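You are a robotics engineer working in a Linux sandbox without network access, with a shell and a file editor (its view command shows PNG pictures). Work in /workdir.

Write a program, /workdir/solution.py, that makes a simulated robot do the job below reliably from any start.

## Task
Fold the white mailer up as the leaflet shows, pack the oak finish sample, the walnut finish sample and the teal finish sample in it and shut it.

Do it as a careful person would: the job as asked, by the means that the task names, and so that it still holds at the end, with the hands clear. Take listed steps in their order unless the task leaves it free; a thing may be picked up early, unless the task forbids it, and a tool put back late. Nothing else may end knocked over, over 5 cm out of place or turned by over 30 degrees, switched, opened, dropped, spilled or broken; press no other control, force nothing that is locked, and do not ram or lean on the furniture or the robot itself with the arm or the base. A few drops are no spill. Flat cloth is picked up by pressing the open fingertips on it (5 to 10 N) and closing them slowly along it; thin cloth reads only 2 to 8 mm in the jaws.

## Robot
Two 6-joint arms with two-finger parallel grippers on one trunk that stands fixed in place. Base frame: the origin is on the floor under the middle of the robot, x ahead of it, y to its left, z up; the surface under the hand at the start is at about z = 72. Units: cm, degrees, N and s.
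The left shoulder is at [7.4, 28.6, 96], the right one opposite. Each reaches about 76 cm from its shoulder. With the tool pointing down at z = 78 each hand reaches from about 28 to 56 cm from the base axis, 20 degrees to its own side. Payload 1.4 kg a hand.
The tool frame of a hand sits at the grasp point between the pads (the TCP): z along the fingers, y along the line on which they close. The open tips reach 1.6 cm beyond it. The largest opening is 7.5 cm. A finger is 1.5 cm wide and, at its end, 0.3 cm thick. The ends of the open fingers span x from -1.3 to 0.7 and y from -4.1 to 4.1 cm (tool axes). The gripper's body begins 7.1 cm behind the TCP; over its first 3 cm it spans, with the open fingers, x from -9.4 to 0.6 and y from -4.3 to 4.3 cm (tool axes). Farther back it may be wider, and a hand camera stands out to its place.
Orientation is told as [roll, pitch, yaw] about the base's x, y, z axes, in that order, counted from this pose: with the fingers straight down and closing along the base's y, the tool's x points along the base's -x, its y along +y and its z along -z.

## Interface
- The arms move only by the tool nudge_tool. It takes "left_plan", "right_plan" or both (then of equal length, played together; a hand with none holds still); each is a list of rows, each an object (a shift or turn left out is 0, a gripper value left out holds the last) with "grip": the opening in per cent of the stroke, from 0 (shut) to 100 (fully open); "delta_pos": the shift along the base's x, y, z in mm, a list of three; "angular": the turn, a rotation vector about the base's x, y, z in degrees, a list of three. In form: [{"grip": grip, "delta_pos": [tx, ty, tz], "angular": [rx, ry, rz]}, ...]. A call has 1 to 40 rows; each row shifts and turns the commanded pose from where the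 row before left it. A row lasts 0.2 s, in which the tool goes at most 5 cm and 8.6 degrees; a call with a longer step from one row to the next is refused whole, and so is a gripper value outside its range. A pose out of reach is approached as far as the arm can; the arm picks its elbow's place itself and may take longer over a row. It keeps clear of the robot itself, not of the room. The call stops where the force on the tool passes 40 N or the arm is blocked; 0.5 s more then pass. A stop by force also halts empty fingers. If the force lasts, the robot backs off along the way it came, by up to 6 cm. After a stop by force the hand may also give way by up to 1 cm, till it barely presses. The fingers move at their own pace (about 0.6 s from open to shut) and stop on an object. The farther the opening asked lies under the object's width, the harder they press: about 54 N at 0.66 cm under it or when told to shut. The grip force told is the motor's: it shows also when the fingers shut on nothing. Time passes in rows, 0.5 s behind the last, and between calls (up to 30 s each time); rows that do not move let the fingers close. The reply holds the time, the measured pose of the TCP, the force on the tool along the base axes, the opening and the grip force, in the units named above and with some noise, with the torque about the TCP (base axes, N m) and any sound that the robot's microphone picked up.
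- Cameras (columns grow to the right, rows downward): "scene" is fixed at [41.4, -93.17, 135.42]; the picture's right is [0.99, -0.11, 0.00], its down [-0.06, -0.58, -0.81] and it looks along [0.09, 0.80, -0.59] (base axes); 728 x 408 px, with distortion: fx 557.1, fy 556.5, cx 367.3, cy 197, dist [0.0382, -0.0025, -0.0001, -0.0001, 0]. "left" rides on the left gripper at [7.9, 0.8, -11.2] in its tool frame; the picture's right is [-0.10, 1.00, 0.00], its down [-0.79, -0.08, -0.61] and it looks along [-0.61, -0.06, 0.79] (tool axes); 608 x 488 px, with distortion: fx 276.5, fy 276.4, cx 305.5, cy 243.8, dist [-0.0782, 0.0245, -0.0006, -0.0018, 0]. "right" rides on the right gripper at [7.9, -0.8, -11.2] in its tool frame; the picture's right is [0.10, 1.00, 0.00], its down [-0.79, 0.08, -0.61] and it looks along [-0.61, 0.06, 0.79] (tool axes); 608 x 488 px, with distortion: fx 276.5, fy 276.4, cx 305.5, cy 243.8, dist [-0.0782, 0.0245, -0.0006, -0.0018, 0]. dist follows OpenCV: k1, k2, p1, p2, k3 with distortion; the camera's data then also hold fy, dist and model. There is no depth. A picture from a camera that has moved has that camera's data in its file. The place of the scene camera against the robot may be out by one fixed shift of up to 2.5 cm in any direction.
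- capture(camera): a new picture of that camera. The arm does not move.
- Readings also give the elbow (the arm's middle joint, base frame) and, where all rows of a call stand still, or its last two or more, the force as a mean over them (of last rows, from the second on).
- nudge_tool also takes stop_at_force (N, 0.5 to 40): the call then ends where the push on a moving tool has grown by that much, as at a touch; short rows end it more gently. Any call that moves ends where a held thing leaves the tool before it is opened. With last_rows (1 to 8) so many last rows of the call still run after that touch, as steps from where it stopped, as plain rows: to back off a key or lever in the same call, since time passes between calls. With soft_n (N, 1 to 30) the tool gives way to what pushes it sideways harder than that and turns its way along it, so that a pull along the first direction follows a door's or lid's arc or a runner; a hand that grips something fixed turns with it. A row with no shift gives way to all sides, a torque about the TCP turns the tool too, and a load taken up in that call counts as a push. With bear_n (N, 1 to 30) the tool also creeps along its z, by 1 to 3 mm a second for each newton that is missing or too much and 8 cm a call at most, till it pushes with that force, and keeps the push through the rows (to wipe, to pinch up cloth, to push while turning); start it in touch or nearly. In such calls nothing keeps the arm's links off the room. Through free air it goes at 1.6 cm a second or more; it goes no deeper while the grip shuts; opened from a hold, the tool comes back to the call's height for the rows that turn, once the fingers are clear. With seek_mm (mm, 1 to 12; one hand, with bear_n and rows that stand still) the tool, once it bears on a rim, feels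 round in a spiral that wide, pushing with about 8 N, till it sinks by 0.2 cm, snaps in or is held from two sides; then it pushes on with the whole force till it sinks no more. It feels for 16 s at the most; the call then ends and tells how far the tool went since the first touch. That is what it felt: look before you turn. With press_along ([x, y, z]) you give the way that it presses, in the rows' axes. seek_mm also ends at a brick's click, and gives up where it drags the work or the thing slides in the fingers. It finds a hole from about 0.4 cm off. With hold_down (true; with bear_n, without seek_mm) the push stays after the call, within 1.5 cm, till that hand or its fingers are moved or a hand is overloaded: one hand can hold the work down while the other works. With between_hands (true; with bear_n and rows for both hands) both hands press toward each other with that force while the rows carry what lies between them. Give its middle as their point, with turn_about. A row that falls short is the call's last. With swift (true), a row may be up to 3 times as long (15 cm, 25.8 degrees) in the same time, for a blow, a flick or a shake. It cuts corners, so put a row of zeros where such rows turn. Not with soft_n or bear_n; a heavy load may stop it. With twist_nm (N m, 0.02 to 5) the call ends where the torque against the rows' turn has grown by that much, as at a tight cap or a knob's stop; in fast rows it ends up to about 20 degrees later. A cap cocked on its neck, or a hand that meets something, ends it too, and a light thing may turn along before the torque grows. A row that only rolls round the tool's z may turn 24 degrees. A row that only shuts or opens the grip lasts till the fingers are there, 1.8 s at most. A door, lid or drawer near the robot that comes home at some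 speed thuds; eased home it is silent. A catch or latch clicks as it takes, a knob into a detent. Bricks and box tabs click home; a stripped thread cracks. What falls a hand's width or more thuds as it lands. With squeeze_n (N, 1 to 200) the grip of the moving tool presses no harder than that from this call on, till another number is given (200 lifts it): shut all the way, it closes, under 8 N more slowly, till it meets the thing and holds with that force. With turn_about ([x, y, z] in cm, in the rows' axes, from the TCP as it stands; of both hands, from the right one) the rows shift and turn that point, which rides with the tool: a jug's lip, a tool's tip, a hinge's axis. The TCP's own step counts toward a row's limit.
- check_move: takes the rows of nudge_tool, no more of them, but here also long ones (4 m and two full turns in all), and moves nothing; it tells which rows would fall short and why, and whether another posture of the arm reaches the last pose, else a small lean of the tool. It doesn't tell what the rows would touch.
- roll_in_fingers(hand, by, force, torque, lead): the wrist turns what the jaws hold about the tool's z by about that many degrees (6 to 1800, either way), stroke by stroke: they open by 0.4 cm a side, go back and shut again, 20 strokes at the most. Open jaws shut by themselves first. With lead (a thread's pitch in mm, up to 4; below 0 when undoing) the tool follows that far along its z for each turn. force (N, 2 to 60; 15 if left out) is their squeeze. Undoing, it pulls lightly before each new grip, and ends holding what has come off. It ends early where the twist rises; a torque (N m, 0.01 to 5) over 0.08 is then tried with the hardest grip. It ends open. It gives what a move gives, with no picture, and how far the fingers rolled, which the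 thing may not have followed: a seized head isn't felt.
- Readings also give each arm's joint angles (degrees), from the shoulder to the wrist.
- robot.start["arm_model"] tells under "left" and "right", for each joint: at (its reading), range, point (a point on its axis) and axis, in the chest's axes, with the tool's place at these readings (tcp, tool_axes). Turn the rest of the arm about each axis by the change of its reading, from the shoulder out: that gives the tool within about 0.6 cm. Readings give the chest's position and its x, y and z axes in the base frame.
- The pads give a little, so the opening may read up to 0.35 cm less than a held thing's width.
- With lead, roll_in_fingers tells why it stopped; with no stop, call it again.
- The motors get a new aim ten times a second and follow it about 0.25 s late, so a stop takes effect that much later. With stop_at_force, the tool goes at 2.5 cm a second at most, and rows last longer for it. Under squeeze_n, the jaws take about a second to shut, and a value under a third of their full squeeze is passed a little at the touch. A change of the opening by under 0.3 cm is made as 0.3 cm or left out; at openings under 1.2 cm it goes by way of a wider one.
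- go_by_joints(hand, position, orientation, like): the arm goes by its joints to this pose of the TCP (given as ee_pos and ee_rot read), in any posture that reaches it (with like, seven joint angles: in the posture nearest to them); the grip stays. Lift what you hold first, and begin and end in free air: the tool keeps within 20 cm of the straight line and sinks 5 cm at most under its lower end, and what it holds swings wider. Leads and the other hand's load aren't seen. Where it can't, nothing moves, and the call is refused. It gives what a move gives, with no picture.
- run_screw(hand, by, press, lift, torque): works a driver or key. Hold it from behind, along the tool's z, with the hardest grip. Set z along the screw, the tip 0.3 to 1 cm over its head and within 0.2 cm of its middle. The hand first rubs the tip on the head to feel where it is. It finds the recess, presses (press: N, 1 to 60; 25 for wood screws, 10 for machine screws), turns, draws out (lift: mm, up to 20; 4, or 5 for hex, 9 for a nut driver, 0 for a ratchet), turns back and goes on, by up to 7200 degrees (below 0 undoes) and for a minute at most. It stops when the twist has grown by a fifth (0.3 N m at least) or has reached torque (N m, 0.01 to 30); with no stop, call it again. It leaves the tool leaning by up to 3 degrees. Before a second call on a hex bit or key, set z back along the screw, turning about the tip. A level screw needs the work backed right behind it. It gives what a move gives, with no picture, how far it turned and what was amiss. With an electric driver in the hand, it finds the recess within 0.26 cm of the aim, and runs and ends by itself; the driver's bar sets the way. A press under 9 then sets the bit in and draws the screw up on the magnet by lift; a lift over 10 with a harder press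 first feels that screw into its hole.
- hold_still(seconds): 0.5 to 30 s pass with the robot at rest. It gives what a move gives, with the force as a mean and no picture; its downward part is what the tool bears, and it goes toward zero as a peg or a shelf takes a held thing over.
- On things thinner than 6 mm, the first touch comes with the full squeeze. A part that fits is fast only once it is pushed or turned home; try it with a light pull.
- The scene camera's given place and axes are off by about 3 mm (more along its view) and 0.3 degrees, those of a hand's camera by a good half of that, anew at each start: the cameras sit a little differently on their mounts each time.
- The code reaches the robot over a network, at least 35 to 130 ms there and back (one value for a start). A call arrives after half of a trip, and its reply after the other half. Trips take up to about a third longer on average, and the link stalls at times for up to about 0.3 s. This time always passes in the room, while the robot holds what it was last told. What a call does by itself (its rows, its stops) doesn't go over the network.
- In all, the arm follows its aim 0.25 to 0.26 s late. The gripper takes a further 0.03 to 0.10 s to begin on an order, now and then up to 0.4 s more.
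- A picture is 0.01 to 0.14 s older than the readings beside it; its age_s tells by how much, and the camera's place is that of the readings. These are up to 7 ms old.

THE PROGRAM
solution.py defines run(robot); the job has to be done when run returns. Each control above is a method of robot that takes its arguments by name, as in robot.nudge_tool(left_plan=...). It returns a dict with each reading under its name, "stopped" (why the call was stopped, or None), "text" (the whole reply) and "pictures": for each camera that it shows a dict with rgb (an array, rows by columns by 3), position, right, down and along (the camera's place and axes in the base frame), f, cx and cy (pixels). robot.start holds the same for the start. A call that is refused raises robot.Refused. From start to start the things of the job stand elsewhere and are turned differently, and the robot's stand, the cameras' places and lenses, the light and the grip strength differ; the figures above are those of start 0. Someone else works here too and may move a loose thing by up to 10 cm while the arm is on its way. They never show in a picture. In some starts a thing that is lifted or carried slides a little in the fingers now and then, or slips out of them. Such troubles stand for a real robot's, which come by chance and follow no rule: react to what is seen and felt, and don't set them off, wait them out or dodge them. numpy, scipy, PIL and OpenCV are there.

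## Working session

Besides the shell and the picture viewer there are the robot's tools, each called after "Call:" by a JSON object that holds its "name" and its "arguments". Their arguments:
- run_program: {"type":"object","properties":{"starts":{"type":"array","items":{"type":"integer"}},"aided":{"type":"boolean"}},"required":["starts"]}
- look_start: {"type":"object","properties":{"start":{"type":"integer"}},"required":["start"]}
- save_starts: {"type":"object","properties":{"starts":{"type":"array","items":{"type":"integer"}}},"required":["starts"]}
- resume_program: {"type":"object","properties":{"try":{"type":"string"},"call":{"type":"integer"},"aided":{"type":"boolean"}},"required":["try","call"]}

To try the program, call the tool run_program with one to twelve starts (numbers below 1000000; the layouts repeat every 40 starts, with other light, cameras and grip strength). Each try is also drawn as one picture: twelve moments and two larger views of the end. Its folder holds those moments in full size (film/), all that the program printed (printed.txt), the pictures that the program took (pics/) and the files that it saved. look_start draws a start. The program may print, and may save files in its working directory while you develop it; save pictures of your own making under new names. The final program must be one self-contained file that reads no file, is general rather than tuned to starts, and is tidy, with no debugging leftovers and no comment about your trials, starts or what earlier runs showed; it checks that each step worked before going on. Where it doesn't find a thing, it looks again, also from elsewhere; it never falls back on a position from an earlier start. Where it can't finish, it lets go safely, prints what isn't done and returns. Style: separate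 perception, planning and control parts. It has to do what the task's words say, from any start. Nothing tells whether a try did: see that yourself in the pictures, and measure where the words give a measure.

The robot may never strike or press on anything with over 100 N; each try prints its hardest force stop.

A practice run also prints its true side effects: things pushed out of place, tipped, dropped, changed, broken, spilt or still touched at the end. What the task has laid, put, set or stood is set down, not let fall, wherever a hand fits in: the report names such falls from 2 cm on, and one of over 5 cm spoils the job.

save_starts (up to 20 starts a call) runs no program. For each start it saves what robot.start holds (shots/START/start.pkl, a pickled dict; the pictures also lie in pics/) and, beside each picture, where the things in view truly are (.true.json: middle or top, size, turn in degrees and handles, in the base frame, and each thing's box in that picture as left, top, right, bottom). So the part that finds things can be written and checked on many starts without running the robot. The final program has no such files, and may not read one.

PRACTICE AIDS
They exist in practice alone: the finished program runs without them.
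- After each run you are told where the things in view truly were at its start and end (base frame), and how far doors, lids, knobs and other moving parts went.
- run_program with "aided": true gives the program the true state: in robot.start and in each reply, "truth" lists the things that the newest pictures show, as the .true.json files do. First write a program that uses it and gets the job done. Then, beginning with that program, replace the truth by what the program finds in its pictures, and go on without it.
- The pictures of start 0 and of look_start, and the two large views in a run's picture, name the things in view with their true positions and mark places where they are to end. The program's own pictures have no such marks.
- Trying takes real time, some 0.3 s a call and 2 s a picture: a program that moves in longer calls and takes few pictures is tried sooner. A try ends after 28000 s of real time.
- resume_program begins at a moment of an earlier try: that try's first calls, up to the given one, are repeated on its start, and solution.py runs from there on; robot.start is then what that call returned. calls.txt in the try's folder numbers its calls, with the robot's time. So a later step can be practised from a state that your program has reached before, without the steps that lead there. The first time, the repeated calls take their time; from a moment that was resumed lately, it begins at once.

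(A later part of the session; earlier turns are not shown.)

```bash
cd /workdir && cat src/f_job.py | sed -n 300,600p; cat src/g_run.py
```

```text
        """Raises the side flap, rolls it over the ears and pinches it down inside."""
        hands, out = self.hands, s * Y
        arc, crown = Arc(vec(0, s * 9.83, 0.15), out, Z), Arc(vec(0, s * 9.5, 6.65), Z, -out)
        held = hands.aimed(-s)
        raised = held.moved(about(-9.83 * out, rot(X, s * 12))).pressing(-2 * Z)
        low = tilted(0, 0, s * 42)

        def under(a):
            attitude = tilted(0, -ramp(a, (30, 90), (0, 26)), s * ramp(a, (8, 50, 90), (42, 48, 30)))
            return tip_at(arc.point(a, ramp(a, (8, 60), (11.2, 10.8)), 0.4), attitude)

        hands.move({s: [tip_at(vec(0, s * 26, 9), tilted(0, 0, s * 38)), tip_at(vec(0, s * 25.5, 3), low)]})
        hands.move({-s: [held.pressing(-2 * Z), raised], s: tip_at(vec(0, s * 25.5, 0.8), low)}, step=1.5, turn=3, wait=1)
        hands.move({s: tip_at(vec(0, s * 21, 0.8), low)}, step=2)
        hands.move({-s: [held.pressing(-2 * Z), held]}, step=1.2, turn=3, wait=1)
        hands.move({s: [under(a) for a in range(10, 91, 10)]}, step=2.5)
        for a, opening, force in ((20, 3, 2), (45, 5, 3), (70, 6.5, 3), (95, 6.5, 3)):
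            target = tip_at(crown.point(a, 4.3, 0.4), tilted(0, -32, s * ramp(a, (0, 80), (30, 0))), opening, -out)
            hands.move({s: target.pressing(force * crown.normal(a))}, step=1.5)
        for y, z, opening, force in ((5.6, 5, 5.5, 3), (6.5, 3.6, 4.2, 2), (7.8, 2.8, 2.6, 1)):
            hands.move({s: tip_at(vec(0.3, s * y, z), tilted(0, -33, 0), opening, -out).pressing(-force * Z)}, step=1)
        pinch = tip_at(vec(0.5, s * 9.4, 1.7), tilted(0, -33, 0))
        hands.move({s: pinch.shifted(-0.7 * out).opened(3.2)}, step=1, wait=1)
        hands.move({s: pinch}, step=1, wait=5, squeeze_n=200)
        hands.move({s: [pinch.opened(1.5)] * 3 + [palm(s, 1.5, 8.3)]}, step=1, turn=4, wait=1)
        self.folded({f"{NAME[s]} {name}": angle for name, angle in (
            ("outer wall", 90), ("wall top", 70), ("inner wall", 108), ("front ear", 90), ("back ear", 90))})

    def press_home(self, s):
        """Presses on the side wall's top till its tabs click into the base."""
        hands = self.hands
        for force in (8, 15, 21, 26):
            hands.move({s: palm(s, 0).pressing(-force * Z)}, step=0.7, turn=3, wait=3, squeeze_n=4)
            if "click" in hands.heard:
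                hands.move({s: palm(s, 0).pressing(-max(force, 16) * Z)}, step=0.7, turn=3, wait=2)
                hands.move({s: palm(s, 0).pressing(-4 * Z)}, step=1, turn=3, wait=1)
                self.folded({f"{NAME[s]} wall top": 86, f"{NAME[s]} inner wall": 94, "front wall": 90, "back wall": 90})
                return
        raise Trouble(f"the {NAME[s]} wall does not click home")

    def lock_right_wall(self):
        """The wall's top only goes down while the front and the back wall both stand square.
        A light pinch keeps the front wall so, which frees the left hand for the back wall."""
        hands = self.hands
        self.roll_side_wall(RIGHT)
        hands.move({LEFT: hands.aimed(LEFT).moved(about(front_wall_arc(5).centre, rot(Y, 4)))}, step=1, turn=3, wait=1)
        hands.move({RIGHT: palm(RIGHT, 0).pressing(-6 * Z)}, step=0.7, turn=3, wait=5, squeeze_n=8)
        if "click" not in hands.heard:
            self.let_go(LEFT)
            attitude = leaning(56, 84, -90)

            def behind(x, y=7.3):
                return tip_at(vec(x, y, 8.5), attitude)

            hands.move({LEFT: [tip_at(vec(-5, 14, 13), tilted(-50, 0, 35)), behind(2, 20), behind(9, 18), behind(9)]})
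            hands.move({LEFT: [behind(7.2), behind(6.4).pressing(-3.5 * X)]}, step=0.8, wait=2)
            try:
                self.press_home(RIGHT)
            finally:
                hands.move({LEFT: [behind(9), behind(9, 18), behind(1, 21).shifted(4 * Z)]}, step=2.5)
        self.see(LEFT, [overview(LEFT)], loose={"back wall": 3, "front wall": 3, "lid": 2, "left wing": 3})

    def hold_right_wall(self):
        """The right hand takes the mailer by the locked wall to where both arms reach it well."""
        hands = self.hands
        grip = hands.stance(RIGHT).opened(0)
        hands.move({RIGHT: grip}, step=1, turn=3, wait=3, squeeze_n=30)
        self.holder = RIGHT
        points = np.vstack([footprint(self.tracker.angles), block((-6, 6), [-12], [0])])
        site = best_site(vec(42, 11), lambda xy: room(points, [(*xy, 0)], self.samples.values()))
        self.carry(RIGHT, grip, np.r_[site, 0])
        hands.move({RIGHT: grip.pressing(-12 * Z)}, step=0.8, turn=3, wait=1)
        self.folded({}, 1, 3)
        self.see(LEFT, [overview(LEFT)], loose={"lid": 2, "left wing": 3})

    def lock_left_wall(self):
        hands = self.hands
        poke = tip_at(vec(2.5, 13, 12.3), leaning(42, 125, -90))
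        hands.move({LEFT: [poke.shifted((-3, 3, 2)), poke]})
        hands.move({LEFT: poke.shifted(3.2 * X).pressing(1.5 * X)}, step=1.5, wait=1)
        hands.move({LEFT: [poke, poke.shifted((-2, 6, 0))]}, step=2)
        self.roll_side_wall(LEFT)
        self.press_home(LEFT)
        self.let_go(LEFT)
        self.see(LEFT, [overview(LEFT)], loose={"lid": 2, "left wing": 3})

    # ---- lid flaps

    def fold_wing(self, s):
        hands = self.hands

        def push(a, force=0, behind=0.5):
            arc = Arc(vec(ramp(a, (0, 25, 70, 110), (5.65, 5.0, 5.1, 5.9)), s * 8.75, 12.4), s * Y, -X)
            point = arc.point(a, ramp(a, (0, 30, 110, 140), (3.8, 4.6, 4.6, 4.2)), behind)
            attitude = level_hand(s, ramp(a, (0, 45, 90, 165), (15, 35, 30, 60)))
            return tip_at(point, attitude).pressing(force * arc.normal(a))

        start = push(0, behind=2.4)
        hands.move({s: [start.shifted((-6, s * 7.5, 1)), start.shifted((0, s * 4.5, 0)), start]})
        hands.move({s: [push(a, 2.3) for a in (*range(0, 151, 15), 160)]}, step=1)
        hands.dwell(8)
        hands.move({s: [push(a, behind=1) for a in (150, 125, 100, 75)] + [push(70).shifted((-2, s * 5, 2))]}, step=2.5)
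        self.folded({f"{NAME[s]} wing": 88})
        self.see(s, [overview(s)], loose={"lid": 3, f"{NAME[s]} wing": 10})
        self.require(f"{NAME[s]} wing", 78)

    def hold_left_wall(self):
        hands = self.hands
        grip = tip_at(vec(-1.7, 9.4, 5.2), tilted(0, -54, 0))
        hands.move({LEFT: [grip.shifted(shift).opened(3.5) for shift in ((-4, 4, 9), (-1.5, 0, 5), (0, 0, 0))]}, step=2.5)
        hands.move({LEFT: grip}, wait=4, squeeze_n=30)
        hands.move({LEFT: grip.pressing(-10 * Z)}, step=1, turn=3, wait=1)
        self.holder = LEFT
        self.folded({})
        self.see(RIGHT, [overview(RIGHT)], loose={"lid": 2})

    def fold_tuck(self):
        """The jaws turn the tuck flap square; the upper finger then pushes it on, as it springs back."""
        hands, arc = self.hands, Arc(vec(5.65, -3.5, 17.65), Z, -X)

        def fork(a):
            c, s = cos_sin(ramp(a, (0, 50), (56, 42)))
            z = s * Y - c * arc.along(a)
            x = -c * Y - s * arc.along(a)
            return np.c_[x, np.cross(z, x), z]

        def grip(a, opening=0):
            return tip_at(arc.point(a, 3.9), fork(a), opening)

        def push(a, opening=2.4):
            return tip_at(arc.point(a, 4.1, 0.15) + 0.6 * X, fork(78), opening, Z)

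        hands.move({RIGHT: [tip_at(vec(0, -18, 22), fork(10), 4), grip(0, 4).drawn_back(7), grip(0, 4)]}, step=2.5)
        hands.move({RIGHT: grip(0)}, wait=4, squeeze_n=20)
        hands.move({RIGHT: [grip(a) for a in range(10, 81, 10)]}, turn=5, wait=2)
        hands.move({RIGHT: [push(82, 0.8).pressing(3 * arc.normal(82)), push(84).pressing(5 * arc.normal(84))]},
                   step=0.6, wait=1, squeeze_n=200)
        angle, force = 82, 5.5
        for _ in range(12):
            goal = min(angle + 15, 160)
            hands.move({RIGHT: push(goal).pressing(force * arc.normal((angle + goal) / 2))}, step=0.8, wait=1)
            finger = apply(hands.tool(RIGHT), apply(inverse(push(goal).pose), push(goal).point))
            reached, radius = arc.polar(finger - 0.6 * X)
            if reached >= 152 or force >= 11 and reached < angle + 2:
                break
            angle, force = reached, np.clip(force + 2 * np.radians(goal - reached) * radius, 0, 11)
        hands.dwell(8)
        hands.move({RIGHT: [push(a) for a in (130, 105, 85)] + [push(85).drawn_back(6)]}, step=1.5)
        self.folded({"tuck": 82})
        self.see(RIGHT, [[tip_at(vec(-5, -14, 18), tilted(20, -15, -35), 4), overview(RIGHT)]], loose={"lid": 3, "tuck": 10})
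        self.require("tuck", 68)

    # ---- samples

    def pack(self, name):
        hands = self.hands
        for height in (BOARD, 0, BOARD, 0):
            if self.pick(name, height):
                break
        else:
            raise Trouble(f"the {name} sample could not be picked up")
        level = CARD + len(self.packed) * SAMPLE[2]
        down = tip_at(vec(0.6, -1, level + 0.55), tilted(0, -35, 0))
        over = down._replace(pose=down.pose.copy()).shifted((8.9 - level) * Z - 0.8 * X)
        beside = tip_at(vec(-2, -17, 9.5), tilted(30, -27, -12))
        hands.move({RIGHT: [beside, over, down.shifted(1.2 * Z)]})
        if hands.opening(RIGHT) < 4:
            raise Trouble(f"the {name} sample slipped out of the fingers")
        hands.move({RIGHT: down.pressing(-2 * Z)}, step=0.7, wait=1)
        hands.move({RIGHT: down.opened(6.8)}, wait=3)
        hands.move({RIGHT: [over.opened(6.8), beside.opened(7.5)]})
        self.packed.append(name)
        self.folded({}, 0.2, 1)

    def pick(self, name, height):
        """Takes a sample that lies `height` over the table by its long sides."""
        hands = self.hands
        for _ in range(3):
            x, y, heading = self.samples[name]
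            heading = wrap(heading - 65, 180) + 65
            site = on_table((x, y, heading)) @ pose(p=height * Z)
            grip = tip_at(vec(0, 0, 0.55), tilted(0, -35, 0), 7.4)
            hands.move({RIGHT: tip_at(vec(-2.5, 0, 9), tilted(0, -25, 0), 7.5)}, wait=1, frame=site)
            hands.settle(RIGHT)
            plane = pose(p=(x, y, TABLE + height + SAMPLE[2]))
            place = self.eyes.samples(RIGHT, plane, 16).get(name)
            if place is None:
                self.find_samples([name])
                continue
            self.samples[name] = place + (x, y, 0)
            if np.linalg.norm(place[:2]) < 2.5:
                break
        x, y, heading = self.samples[name]
        site = on_table((x, y, wrap(heading - 65, 180) + 65)) @ pose(p=height * Z)
        hands.move({RIGHT: grip.shifted(3 * Z)}, frame=site)
        hands.move({RIGHT: grip}, step=1.5, wait=1, frame=site)
        hands.move({RIGHT: grip.opened(0)}, wait=4, frame=site, squeeze_n=30)
        hands.move({RIGHT: grip.opened(0).shifted(3 * Z)}, step=1.5, wait=1, frame=site)
        if abs(hands.opening(RIGHT) - SAMPLE[1]) < 0.6:
            return True
        hands.move({RIGHT: grip.shifted(6 * Z)}, frame=site, squeeze_n=200)
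        return False

    def ready_to_pack(self):
        self.let_go(RIGHT)
        self.hands.move({RIGHT: tip_at(vec(-2, -18, 12), tilted(30, -25, -10), 7.5)})
        self.folded({})
        self.see(LEFT, [overview(LEFT).shifted((0, 5, 0))], loose={"lid": 2})

    # ---- shutting

    def shut_lid(self):
        """The left hand draws the lid down by its fold while the right guides the tuck flap in."""
        hands, arc = self.hands, Arc(vec(5.65, 0, 6.65), Z, -X)
        flat, slant = level_hand(LEFT, 35, 52), leaning(55, -116, -95)
        lower = -np.sign(flat[2, 1])

        def lid(a, push=2, bear=0):
            hook = spot_at(vec(0.65, 0.8 * lower, -0.6), arc.point(a, 11.15) + Y, flat)
            top = spot_at(vec(0.3, 0.25 * lower, 1.6), arc.point(a, 9.2, 0.15), flat)
            shift = ramp(a, (46, 58), (0, 1)) * (top.pose - hook.pose)[:3, 3]
            return hook.shifted(shift).pressing(push * arc.normal(a) - bear * arc.along(a))

        def tuck(a, fold, force, radius=4.4, behind=0.15):
            flap = Arc(arc.point(a, 11) - 1.5 * Y, arc.along(a), arc.normal(a))
            return tip_at(flap.point(fold, radius, behind), slant).pressing(force * flap.normal(fold))

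        def front(x, z):
            return tip_at(vec(x, -1.5, z), slant)

        hands.move({RIGHT: [tip_at(vec(-6, -12, 16), leaning(45, -120, 150)), tip_at(vec(-7, -10, 12), leaning(55, -116, -150)),
                            tip_at(vec(-8, -8, 9), slant)]}, squeeze_n=200)
        self.let_go(LEFT)
        hands.move({LEFT: [tip_at(vec(-3, 14, 15), level_hand(LEFT, 45, 50)), lid(0, 0).shifted((-4, 6, 5)),
                           lid(0, 0).shifted(2.5 * Z)], RIGHT: [front(-8, 7), front(-7.5, 4), front(-6.2, 3.7)]})
        hands.move({LEFT: lid(0, 0, 2)}, step=1, wait=1)
        hands.move({LEFT: [lid(a, 2, ramp(a, (15, 45), (2, 0.5))) for a in range(5, 46, 5)]}, step=1)
        hands.move({RIGHT: [front(-8.5, 5), front(-9, 10.5)], LEFT: [lid(45, 1.5), lid(47, 1.5)]}, step=1.5)
        hands.move({RIGHT: [tuck(47, 80, 0, behind=2.2), tuck(47, 80, 1), tuck(47, 92, 3.5)]}, step=1, wait=1)
        hands.move({RIGHT: [tuck(47, 104, 5), tuck(47, 118, 6)]}, step=1, wait=1)
        for a, fold in ((53, 118), (59, 114), (65, 108)):
            hands.move({LEFT: lid(a, 3), RIGHT: tuck(a, fold, 5, ramp(a, (47, 65), (4.4, 3.7)))}, step=1, wait=1)
        hands.move({RIGHT: [tuck(65, 100, 0, 3.4, 1), front(-9, 10), front(-11, 11).shifted(-4 * Y)]}, step=1.5)
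        hands.move({LEFT: [lid(a) for a in (72, 78, 84, 90)]}, step=1, wait=1)
        for force in (6, 12):
            hands.move({LEFT: lid(90, force)}, step=0.7, wait=2)
        hands.dwell(3)
        hands.move({LEFT: [lid(90, 0), lid(90, 0).shifted((0, 3, 9))]}, step=1.5)
        hands.move({RIGHT: [tip_at(vec(-8, -12, 16), leaning(45, -116, -150)), overview(RIGHT)], LEFT: overview(LEFT)}, wait=1)
        self.folded({"lid": 90, "tuck": 90}, 0.6, 3)
        self.see(LEFT, loose={"lid": 5})
        self.require("lid", 85)

    def steps(self):
        return [("find the mailer and the samples", self.survey),
                ("turn the blank", self.turn_blank),
                ("stand the back wall up", self.stand_back_wall),
                ("fold the front wall", self.fold_front_wall),
                ("fold the back wall", self.fold_back_wall),
                ("turn the mailer", self.hold_front_wall),
                ("fold the right ears", lambda: self.fold_ears(RIGHT)),
                ("lock the right wall", self.lock_right_wall),
                ("move the mailer", self.hold_right_wall),
                ("fold the left ears", lambda: self.fold_ears(LEFT)),
                ("lock the left wall", self.lock_left_wall),
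                ("fold the left wing", lambda: self.fold_wing(LEFT)),
                ("free the right hand", self.ready_to_pack),
                *[(f"pack the {name} sample", lambda name=name: self.pack(name)) for name in SAMPLES],
                ("hold the mailer", self.hold_left_wall),
                ("fold the right wing", lambda: self.fold_wing(RIGHT)),
                ("fold the tuck flap", self.fold_tuck),
                ("shut the lid", self.shut_lid)]


def run(robot):
    job = Job(robot)
    steps = job.steps()
    for i, (_, step) in enumerate(steps):
        try:
            step()
        except Trouble as trouble:
            print(f"Stopped, as {trouble}. Not done: {', '.join(text for text, _ in steps[i:])}.")
            return
    print("The mailer is folded, packed and shut.")
```

```bash
cd /workdir && cat src/c_perception.py
```

```text
# ---------------------------------------------------------------- perception

class View:
    """A picture without lens distortion, with maps of what tells card from plywood."""

    def __init__(self, picture):
        self.focal = vec(picture["f"], picture.get("fy", picture["f"]))
        self.centre = vec(picture["cx"], picture["cy"])
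        lens = np.array([[self.focal[0], 0, self.centre[0]], [0, self.focal[1], self.centre[1]], Z])
        self.rgb = cv2.undistort(np.asarray(picture["rgb"]), lens, np.array(picture.get("dist", np.zeros(5)), float))
        axes = np.c_[picture["right"], picture["down"], picture["along"]]
        self.read_pose = pose(Rotation.from_matrix(axes).as_matrix(), picture["position"])
        self.log = np.log(cv2.GaussianBlur(self.rgb.astype(np.float32), (0, 0), 0.6) + 8)
        self.blue = self.log[..., 2] - self.log[..., 0]
        self.light = np.ascontiguousarray(self.log[..., 1])
        bright = np.percentile(self.light, 90)
        dark = cv2.morphologyEx((self.light < bright - 1.3).astype(np.uint8), cv2.MORPH_OPEN, np.ones((7, 7)))
        self.clear = 1 - cv2.dilate(dark, np.ones((7, 7))).astype(np.float32)
        self.wood = np.percentile(self.blue[self.light > bright - 0.55], 25)
        self.card = np.clip((self.blue - self.wood - 0.05) / 0.07, 0, 1)

    def hide(self, points):
        """Leaves out what a convex body, given in the camera's frame, covers."""
        ahead = points[points[:, 2] > 1]
        if len(ahead) > 2:
            hull = cv2.convexHull(np.round(self.pixels(ahead)).astype(np.int32))
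            cv2.fillConvexPoly(self.clear, hull, 0)
            cv2.polylines(self.clear, [hull], True, 0, 9)

    def pixels(self, points):
        return points[..., :2] / np.maximum(points[..., 2:], 0.1) * self.focal + self.centre

    def rays(self, pixels):
        return np.c_[(pixels - self.centre) / self.focal, np.ones(len(pixels))]

    @staticmethod
    def read(image, pixels):
        return cv2.remap(image, pixels.astype(np.float32), None, cv2.INTER_LINEAR)

    def profiles(self, image, pixels, normals, radius):
        """Values of a map on a line through each pixel, averaged a little sideways."""
        line = pixels[:, None] + np.arange(-radius, radius + 1)[:, None] * normals[:, None]
        side = (normals[:, ::-1] * (1, -1))[:, None]
        return sum(self.read(image, line + k * side) for k in (-1.5, 0, 1.5)) / 3

    def card_ends(self, rim, radius):
        """How surely the card ends at each step along the normals of a predicted rim."""
        blue, light, card, clear = (self.profiles(image, rim.pixels, rim.normals, radius + 4)
                                    for image in (self.blue, self.light, self.card, self.clear))

        def at(values, k):
            return values[:, 4 + k:values.shape[1] - 4 + k]

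        warmer = sum(w * (at(blue, -k) - at(blue, k)) for k, w in ((1, 0.4), (2, 0.35), (3, 0.25)))
        darker = at(light, -1) - at(light, 1)
        step = np.where(rim.cut[:, None], darker, abs(darker)) * np.clip(warmer / 0.04, 0, 1)
        clear = at(clear, 0) > 0.99
        return np.maximum(warmer + 0.3 * step, 0), np.maximum(at(card, -2), at(card, -4)) * clear, clear[:, radius]


def find_samples(view, plane, span):
    """The samples whose tops lie in a plane (its pose in the camera's frame), within `span` of
    its origin. They are found by their white labels and told apart by their colours."""
    def disc(size):
        return cv2.getStructuringElement(cv2.MORPH_ELLIPSE, (size, size))

    def colours(centre, axes, alongs, acrosses):
        spots = centre + np.array([(a, b) for a in alongs for b in acrosses]) @ axes
        return view.read(view.log, view.pixels(apply(plane, np.c_[spots, np.zeros(len(spots))]))[None])[0]

    scale = 8
    grid = np.arange(-span, span, 1 / scale)
    spots = np.stack(np.meshgrid(grid, grid, [0]), -1)[:, :, 0]
    white = view.read(view.log, view.pixels(apply(plane, spots))).min(2)
    white = cv2.morphologyEx(white, cv2.MORPH_CLOSE, disc(7))
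    excess = cv2.morphologyEx(white, cv2.MORPH_TOPHAT, disc(23))
    _, patches, stats, _ = cv2.connectedComponentsWithStats((excess > 0.36).astype(np.uint8))
    found = {}
    for i in np.flatnonzero(abs(stats[:, 4] / scale ** 2 - 11) < 6):
        patch = patches == i
        points = spots[patch & (white > np.percentile(white[patch], 75) - 0.33)][:, :2]
        centre = points.mean(0)
        variances, axes = np.linalg.eigh(np.cov(points.T))
        axes = axes.T[::-1]
        if (abs(np.sqrt(12 * variances[::-1]) - LABEL) > (0.75, 0.5)).any():
            continue
        alongs = np.linspace(-3.2, 3.2, 9)
        own = np.median(colours(centre, axes, (-3.4, -3.1, 3.1, 3.4), (-0.5, 0, 0.5)), axis=0)
        unlike = [abs(colours(centre, axes, alongs, k * vec(1.9, 2.4, 2.9, 3.3)) - own).mean() for k in (1, -1)]
        red, green, blue = own - np.percentile(colours(centre, axes, alongs / 1.5, (-0.5, 0, 0.5)), 85, axis=0)
        if min(unlike) < 0.15 and max(red, green) - min(red, blue) > 0.25:
            name = "teal" if green > red + 0.2 else "walnut" if green < -0.75 else "oak"
            centre = centre + axes[1] * LABEL_OFFSET * np.sign(unlike[1] - unlike[0])
            found[name] = np.r_[centre, np.degrees(np.arctan2(axes[0, 1], axes[0, 0]))]
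    return found


Rim = namedtuple("Rim", "panels points pixels normals cut")


def cast(poses, rays):
    """Depth at which each camera ray meets the mailer, and whether that spot is white."""
    depth, white = np.full(len(rays), np.inf), np.zeros(len(rays), bool)
    for panel, T in zip(PANELS.values(), poses):
        normals = panel.normals @ T[:3, :3].T
        slope = rays @ normals.T + 1e-9
        reach = (panel.offsets + normals @ T[:3, 3]) / slope
        entry = np.where(slope < 0, reach, -np.inf)
        near = entry.max(1)
        hit = (near < np.where(slope > 0, reach, np.inf).min(1)) & (near > 0) & (near < depth)
        depth[hit], white[hit] = near[hit], panel.white[entry[hit].argmax(1)]
    return depth, white


def placed(poses, panels, points):
    return np.einsum("nij,nj->ni", poses[panels, :3, :3], points) + poses[panels, :3, 3]


def predict_rim(view, poses):
    """Points at which white card should border on a cut edge or on what lies behind.
    `poses` are the panels' in the camera's frame; the normals point away from the white."""
    rim = np.vstack([panel.rim for panel in PANELS.values()])
    panels = np.concatenate([[i] * len(panel.rim) for i, panel in enumerate(PANELS.values())])
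    points = placed(poses, panels, rim[:, :3])
    pixels = view.pixels(points)
    along = view.pixels(placed(poses, panels, rim[:, :3] + 0.7 * rim[:, 3:])) - pixels
    spacing = np.linalg.norm(along, axis=1)
    keep = (points[:, 2] > 4) & (spacing > 1.5) & (abs(pixels - view.centre) < view.centre - 8).all(1)
    panels, rim, points, pixels = panels[keep], rim[keep], points[keep], pixels[keep]
    normals = (along[keep] / spacing[keep, None])[:, ::-1] * (1, -1)
    offsets = vec(-2.5, -0.4, 0.4, 1.8)[:, None, None]
    hit, white = (a.reshape(4, -1) for a in cast(poses, view.rays((pixels + offsets * normals).reshape(-1, 2))))
    flip = white[2]
    border = np.where(flip, white[3] & ~white[1] & ~white[0], white[0] & white[1] & ~white[3])
    keep = border & (np.minimum(hit[1], hit[2]) > points[:, 2] - 0.35)
    cut = np.isfinite(np.where(flip, hit[0], hit[3]))
    normals[flip] *= -1
    eye, spots = inverse(poses[0])[:3, 3], apply(inverse(poses[0]), points)
    behind = eye + (spots - eye) * (eye[2] / np.maximum(eye[2] - spots[:, 2], 1e-3))[:, None]
    foot = (spots[:, 2] < 0.4) & (poses[panels, :3, 2] @ poses[0, :3, 2] < 0.5)
    keep &= cut | ((np.linalg.norm(behind, axis=1) < 45) & ~foot)
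    return Rim(panels[keep], rim[keep, :3], pixels[keep], normals[keep], cut[keep])


def rim_support(view, rim, tolerance):
    """For each rim point: 1 if the picture shows it, -1 if not, 0 if it is hidden."""
    if not len(rim.pixels):
        return np.zeros(0)
    drop, card, clear = view.card_ends(rim, tolerance)
    return np.where((drop * card).max(1) > 0.055, 1, -1) * clear


class Tracker:
    """Keeps the mailer's place and crease angles and both arms' errors, as a Kalman
    filter fed by fits of the mailer's model to the hand cameras' pictures."""

    SCATTER = vec(0.08, 0.08, 0.08, 0.15, 0.15, 0.15, 0.05, 0.3, 0.3)   # of camera and base, per picture
    SLOT = {LEFT: np.arange(3, 21), RIGHT: np.arange(21, 39)}

    def __init__(self, start):
        chest = np.array(start["chest position"], float)
        self.arms = {s: Arm(start["arm_model"][name], chest) for s, name in NAME.items()}
        self.mounts = {s: inverse(self.arms[s].tool) @ View(start["pictures"][name]).read_pose
                       for s, name in NAME.items()}
        self.state = np.r_[40, 12, 0, Arm.ERROR, Arm.ERROR]
        self.covariance = np.diag(np.r_[0, 0, 0, Arm.SPREAD, Arm.SPREAD] ** 2)
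        self.angles = {name: 0.0 for name in PANELS if name != "base"}
        self.spreads = {}

    @property
    def place(self):
        return self.state[:3].copy()

    def error(self, s):
        return self.state[self.SLOT[s]]

    def expect(self, place, shift, turn):
        """The mailer should now be at `place`, give or take so much."""
        self.state[:3] = place
        self.covariance[:3, :3] += np.diag(vec(shift, shift, turn) ** 2)

    def joints_of(self, s, view, near):
        """Joint angles at a picture, with the sag under the arm's weight."""
        joints = self.arms[s].solve(view.read_pose @ inverse(self.mounts[s]), near)
        return joints + self.arms[s].sag(joints)

    def camera(self, s, joints, error):
        return self.arms[s].true_tool(joints, error) @ self.mounts[s] @ small_move(error[12:])

    def search(self, view, camera, shift, turn):
        """Likely places of the mailer within `shift` and `turn` of where it is thought to be."""
        poses = np.array(list(panel_poses(self.angles).values()))
        eye = inverse(on_table(self.place)) @ camera
        aloft = pose(rot(X, 180), (8, 0, 45))
        if any(self.angles.values()):
            aloft = eye.copy()
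            ahead = unit(vec(2, 0, 4) - eye[:3, 3])
            across = unit(np.cross(ahead, eye[:3, 1] + 0.01))
            aloft[:3, :3] = np.c_[-across, np.cross(across, ahead), ahead]
        seen = inverse(aloft) @ poses
        rim = predict_rim(view, seen)
        depth = placed(seen, rim.panels, rim.points)[:, 2:]
        step = rim.normals * view.focal / depth
        outer = view.rays(rim.pixels + step)
        free = np.flatnonzero(np.isinf(cast(seen, outer)[0]))[::2]
        probes = np.vstack([apply(aloft, (rays * depth)[free]) for rays in (view.rays(rim.pixels - step), outer)])
        card = cv2.GaussianBlur((2 * view.card - 1) * view.clear, (0, 0), 3)
        grid = np.arange(-shift, shift + 0.1, max(1, shift / 16))
        shifts = np.stack(np.meshgrid(grid, grid, [0]), -1).reshape(-1, 3)
        found, back = [], inverse(camera)
        for heading in self.place[2] + np.arange(-turn, turn + 0.1, max(4, turn / 30)):
            points = apply(back @ on_table((*self.place[:2], heading)), probes)
            values = view.read(card, view.pixels(points + (shifts @ back[:3, :3].T)[:, None]))
            inside, outside = np.split(values, 2, axis=1)
            scores = np.minimum(inside, -outside).sum(1) + 0.25 * (inside - outside).sum(1)
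            found.append((scores.max(), np.r_[self.place[:2] + shifts[scores.argmax(), :2], heading]))
        return [place for _, place in sorted(found, key=lambda entry: -entry[0])]

    def scan(self, view, base, angles, name, choices):
        """The angle of one crease that the picture bears out best."""
        scores = [rim_support(view, predict_rim(view, base @ np.array(list(
            panel_poses({**angles, name: choice}).values()))), 3).sum() for choice in choices]
        return float(choices[np.argmax(np.convolve(np.pad(scores, 1, "edge"), (1, 3, 1), "valid"))])

    def fit(self, s, view, joints, place, angles, loose):
        """Fits the model to a picture, beginning at `place` and `angles`; `loose` gives the
        spread of the creases that may be off. Returns None if too little is in view."""
        own, count = np.r_[0:3, self.SLOT[s]], len(self.state)
        prior = np.r_[self.state, np.zeros(9), [angles[name] for name in loose]]
        covariance = np.diag(np.r_[np.zeros(count), self.SCATTER, list(loose.values())] ** 2)
        covariance[:count, :count] = self.covariance
        information = np.linalg.inv(covariance)
        active = np.r_[own, count:len(prior)]

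        def base_at(v):
            camera = self.camera(s, joints, v[self.SLOT[s]]) @ small_move(v[count:count + 6])
            return inverse(camera) @ on_table(v) @ small_move(np.r_[0, 0, v[count + 6:count + 9], 0])

        def folds_at(v):
            return np.array(list(panel_poses({**angles, **dict(zip(loose, v[count + 9:]))}).values()))

        value, spread = np.r_[place, prior[3:]], covariance
        for shrink in (1, 0.6, 0.35, 0.2, 0.1, 0.05):
            base, folds = base_at(value), folds_at(value)
            rim = predict_rim(view, base @ folds)
            if len(rim.pixels) < 12:
                return None
            J = np.zeros((len(rim.pixels), len(prior)))
            for i in active:
                nudged = value + 0.01 * (np.arange(len(prior)) == i)
                poses = base_at(nudged) @ folds if i < count + 9 else base @ folds_at(nudged)
                J[:, i] = ((view.pixels(placed(poses, rim.panels, rim.points)) - rim.pixels) * rim.normals).sum(1) * 100
            doubt = np.clip(np.sqrt(((J @ covariance) * J).sum(1)), 0, 22) * shrink
            radius = int(2 * doubt.max() + 5)
            drop, card, clear = view.card_ends(rim, radius)
            strength = np.minimum(drop, 0.2) * card * (drop >= np.roll(drop, 1, 1)) * (drop > np.roll(drop, -1, 1))
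            strength[:, [0, -1]] = 0
            noise = np.hypot(0.7, 0.06 * view.focal[0] / placed(base @ folds, rim.panels, rim.points)[:, 2])
            step, rows = np.zeros(len(prior)), np.arange(len(J))
            for narrow in (1, 0.8, 0.6, 0.45):
                width = np.hypot(1.5 * noise, 1.5 * narrow * doubt)
                off = np.arange(-radius, radius + 1) - (J @ step)[:, None]
                pick = np.clip((strength * np.exp(-0.5 * (off / width[:, None]) ** 2)).argmax(1), 1, 2 * radius - 1)
                before, peak, after = (drop[rows, pick + k] for k in (-1, 0, 1))
                miss = pick - radius + np.clip(0.5 * (before - after) / np.minimum(before - 2 * peak + after, -1e-6), -1, 1)
                weight = (strength[rows, pick] > 0.05) * clear / (1 + ((miss - J @ step) / width) ** 2) ** 2
                weight /= (2 * noise) ** 2 + (0.7 * narrow * doubt) ** 2
                spread = np.linalg.inv(information + J.T @ (J * weight[:, None]))
                step = spread @ (J.T @ (weight * miss) + information @ (prior - value))
            value = value + step
        rim = predict_rim(view, base_at(value) @ folds_at(value))
        support = rim_support(view, rim, 1)
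        return Fit(value[:count], spread[:count, :count], {**angles, **dict(zip(loose, value[count + 9:]))},
                   dict(zip(loose, np.sqrt(np.diag(spread))[count + 9:])), rim, support, base_at(value))

    def accept(self, fit):
        self.state, self.covariance, self.angles, self.spreads = fit[:4]


class Fit(namedtuple("Fit", "state covariance angles spreads rim support base")):
    def share(self, *names):
        """How much of the predicted rim (of these panels) the picture shows."""
        chosen = [i for i, name in enumerate(PANELS) if name in names or not names]
        support = self.support[np.isin(self.rim.panels, chosen)]
        return (support > 0).sum() / (abs(support).sum() + 2)

    @property
    def score(self):
        return self.support.sum()
```

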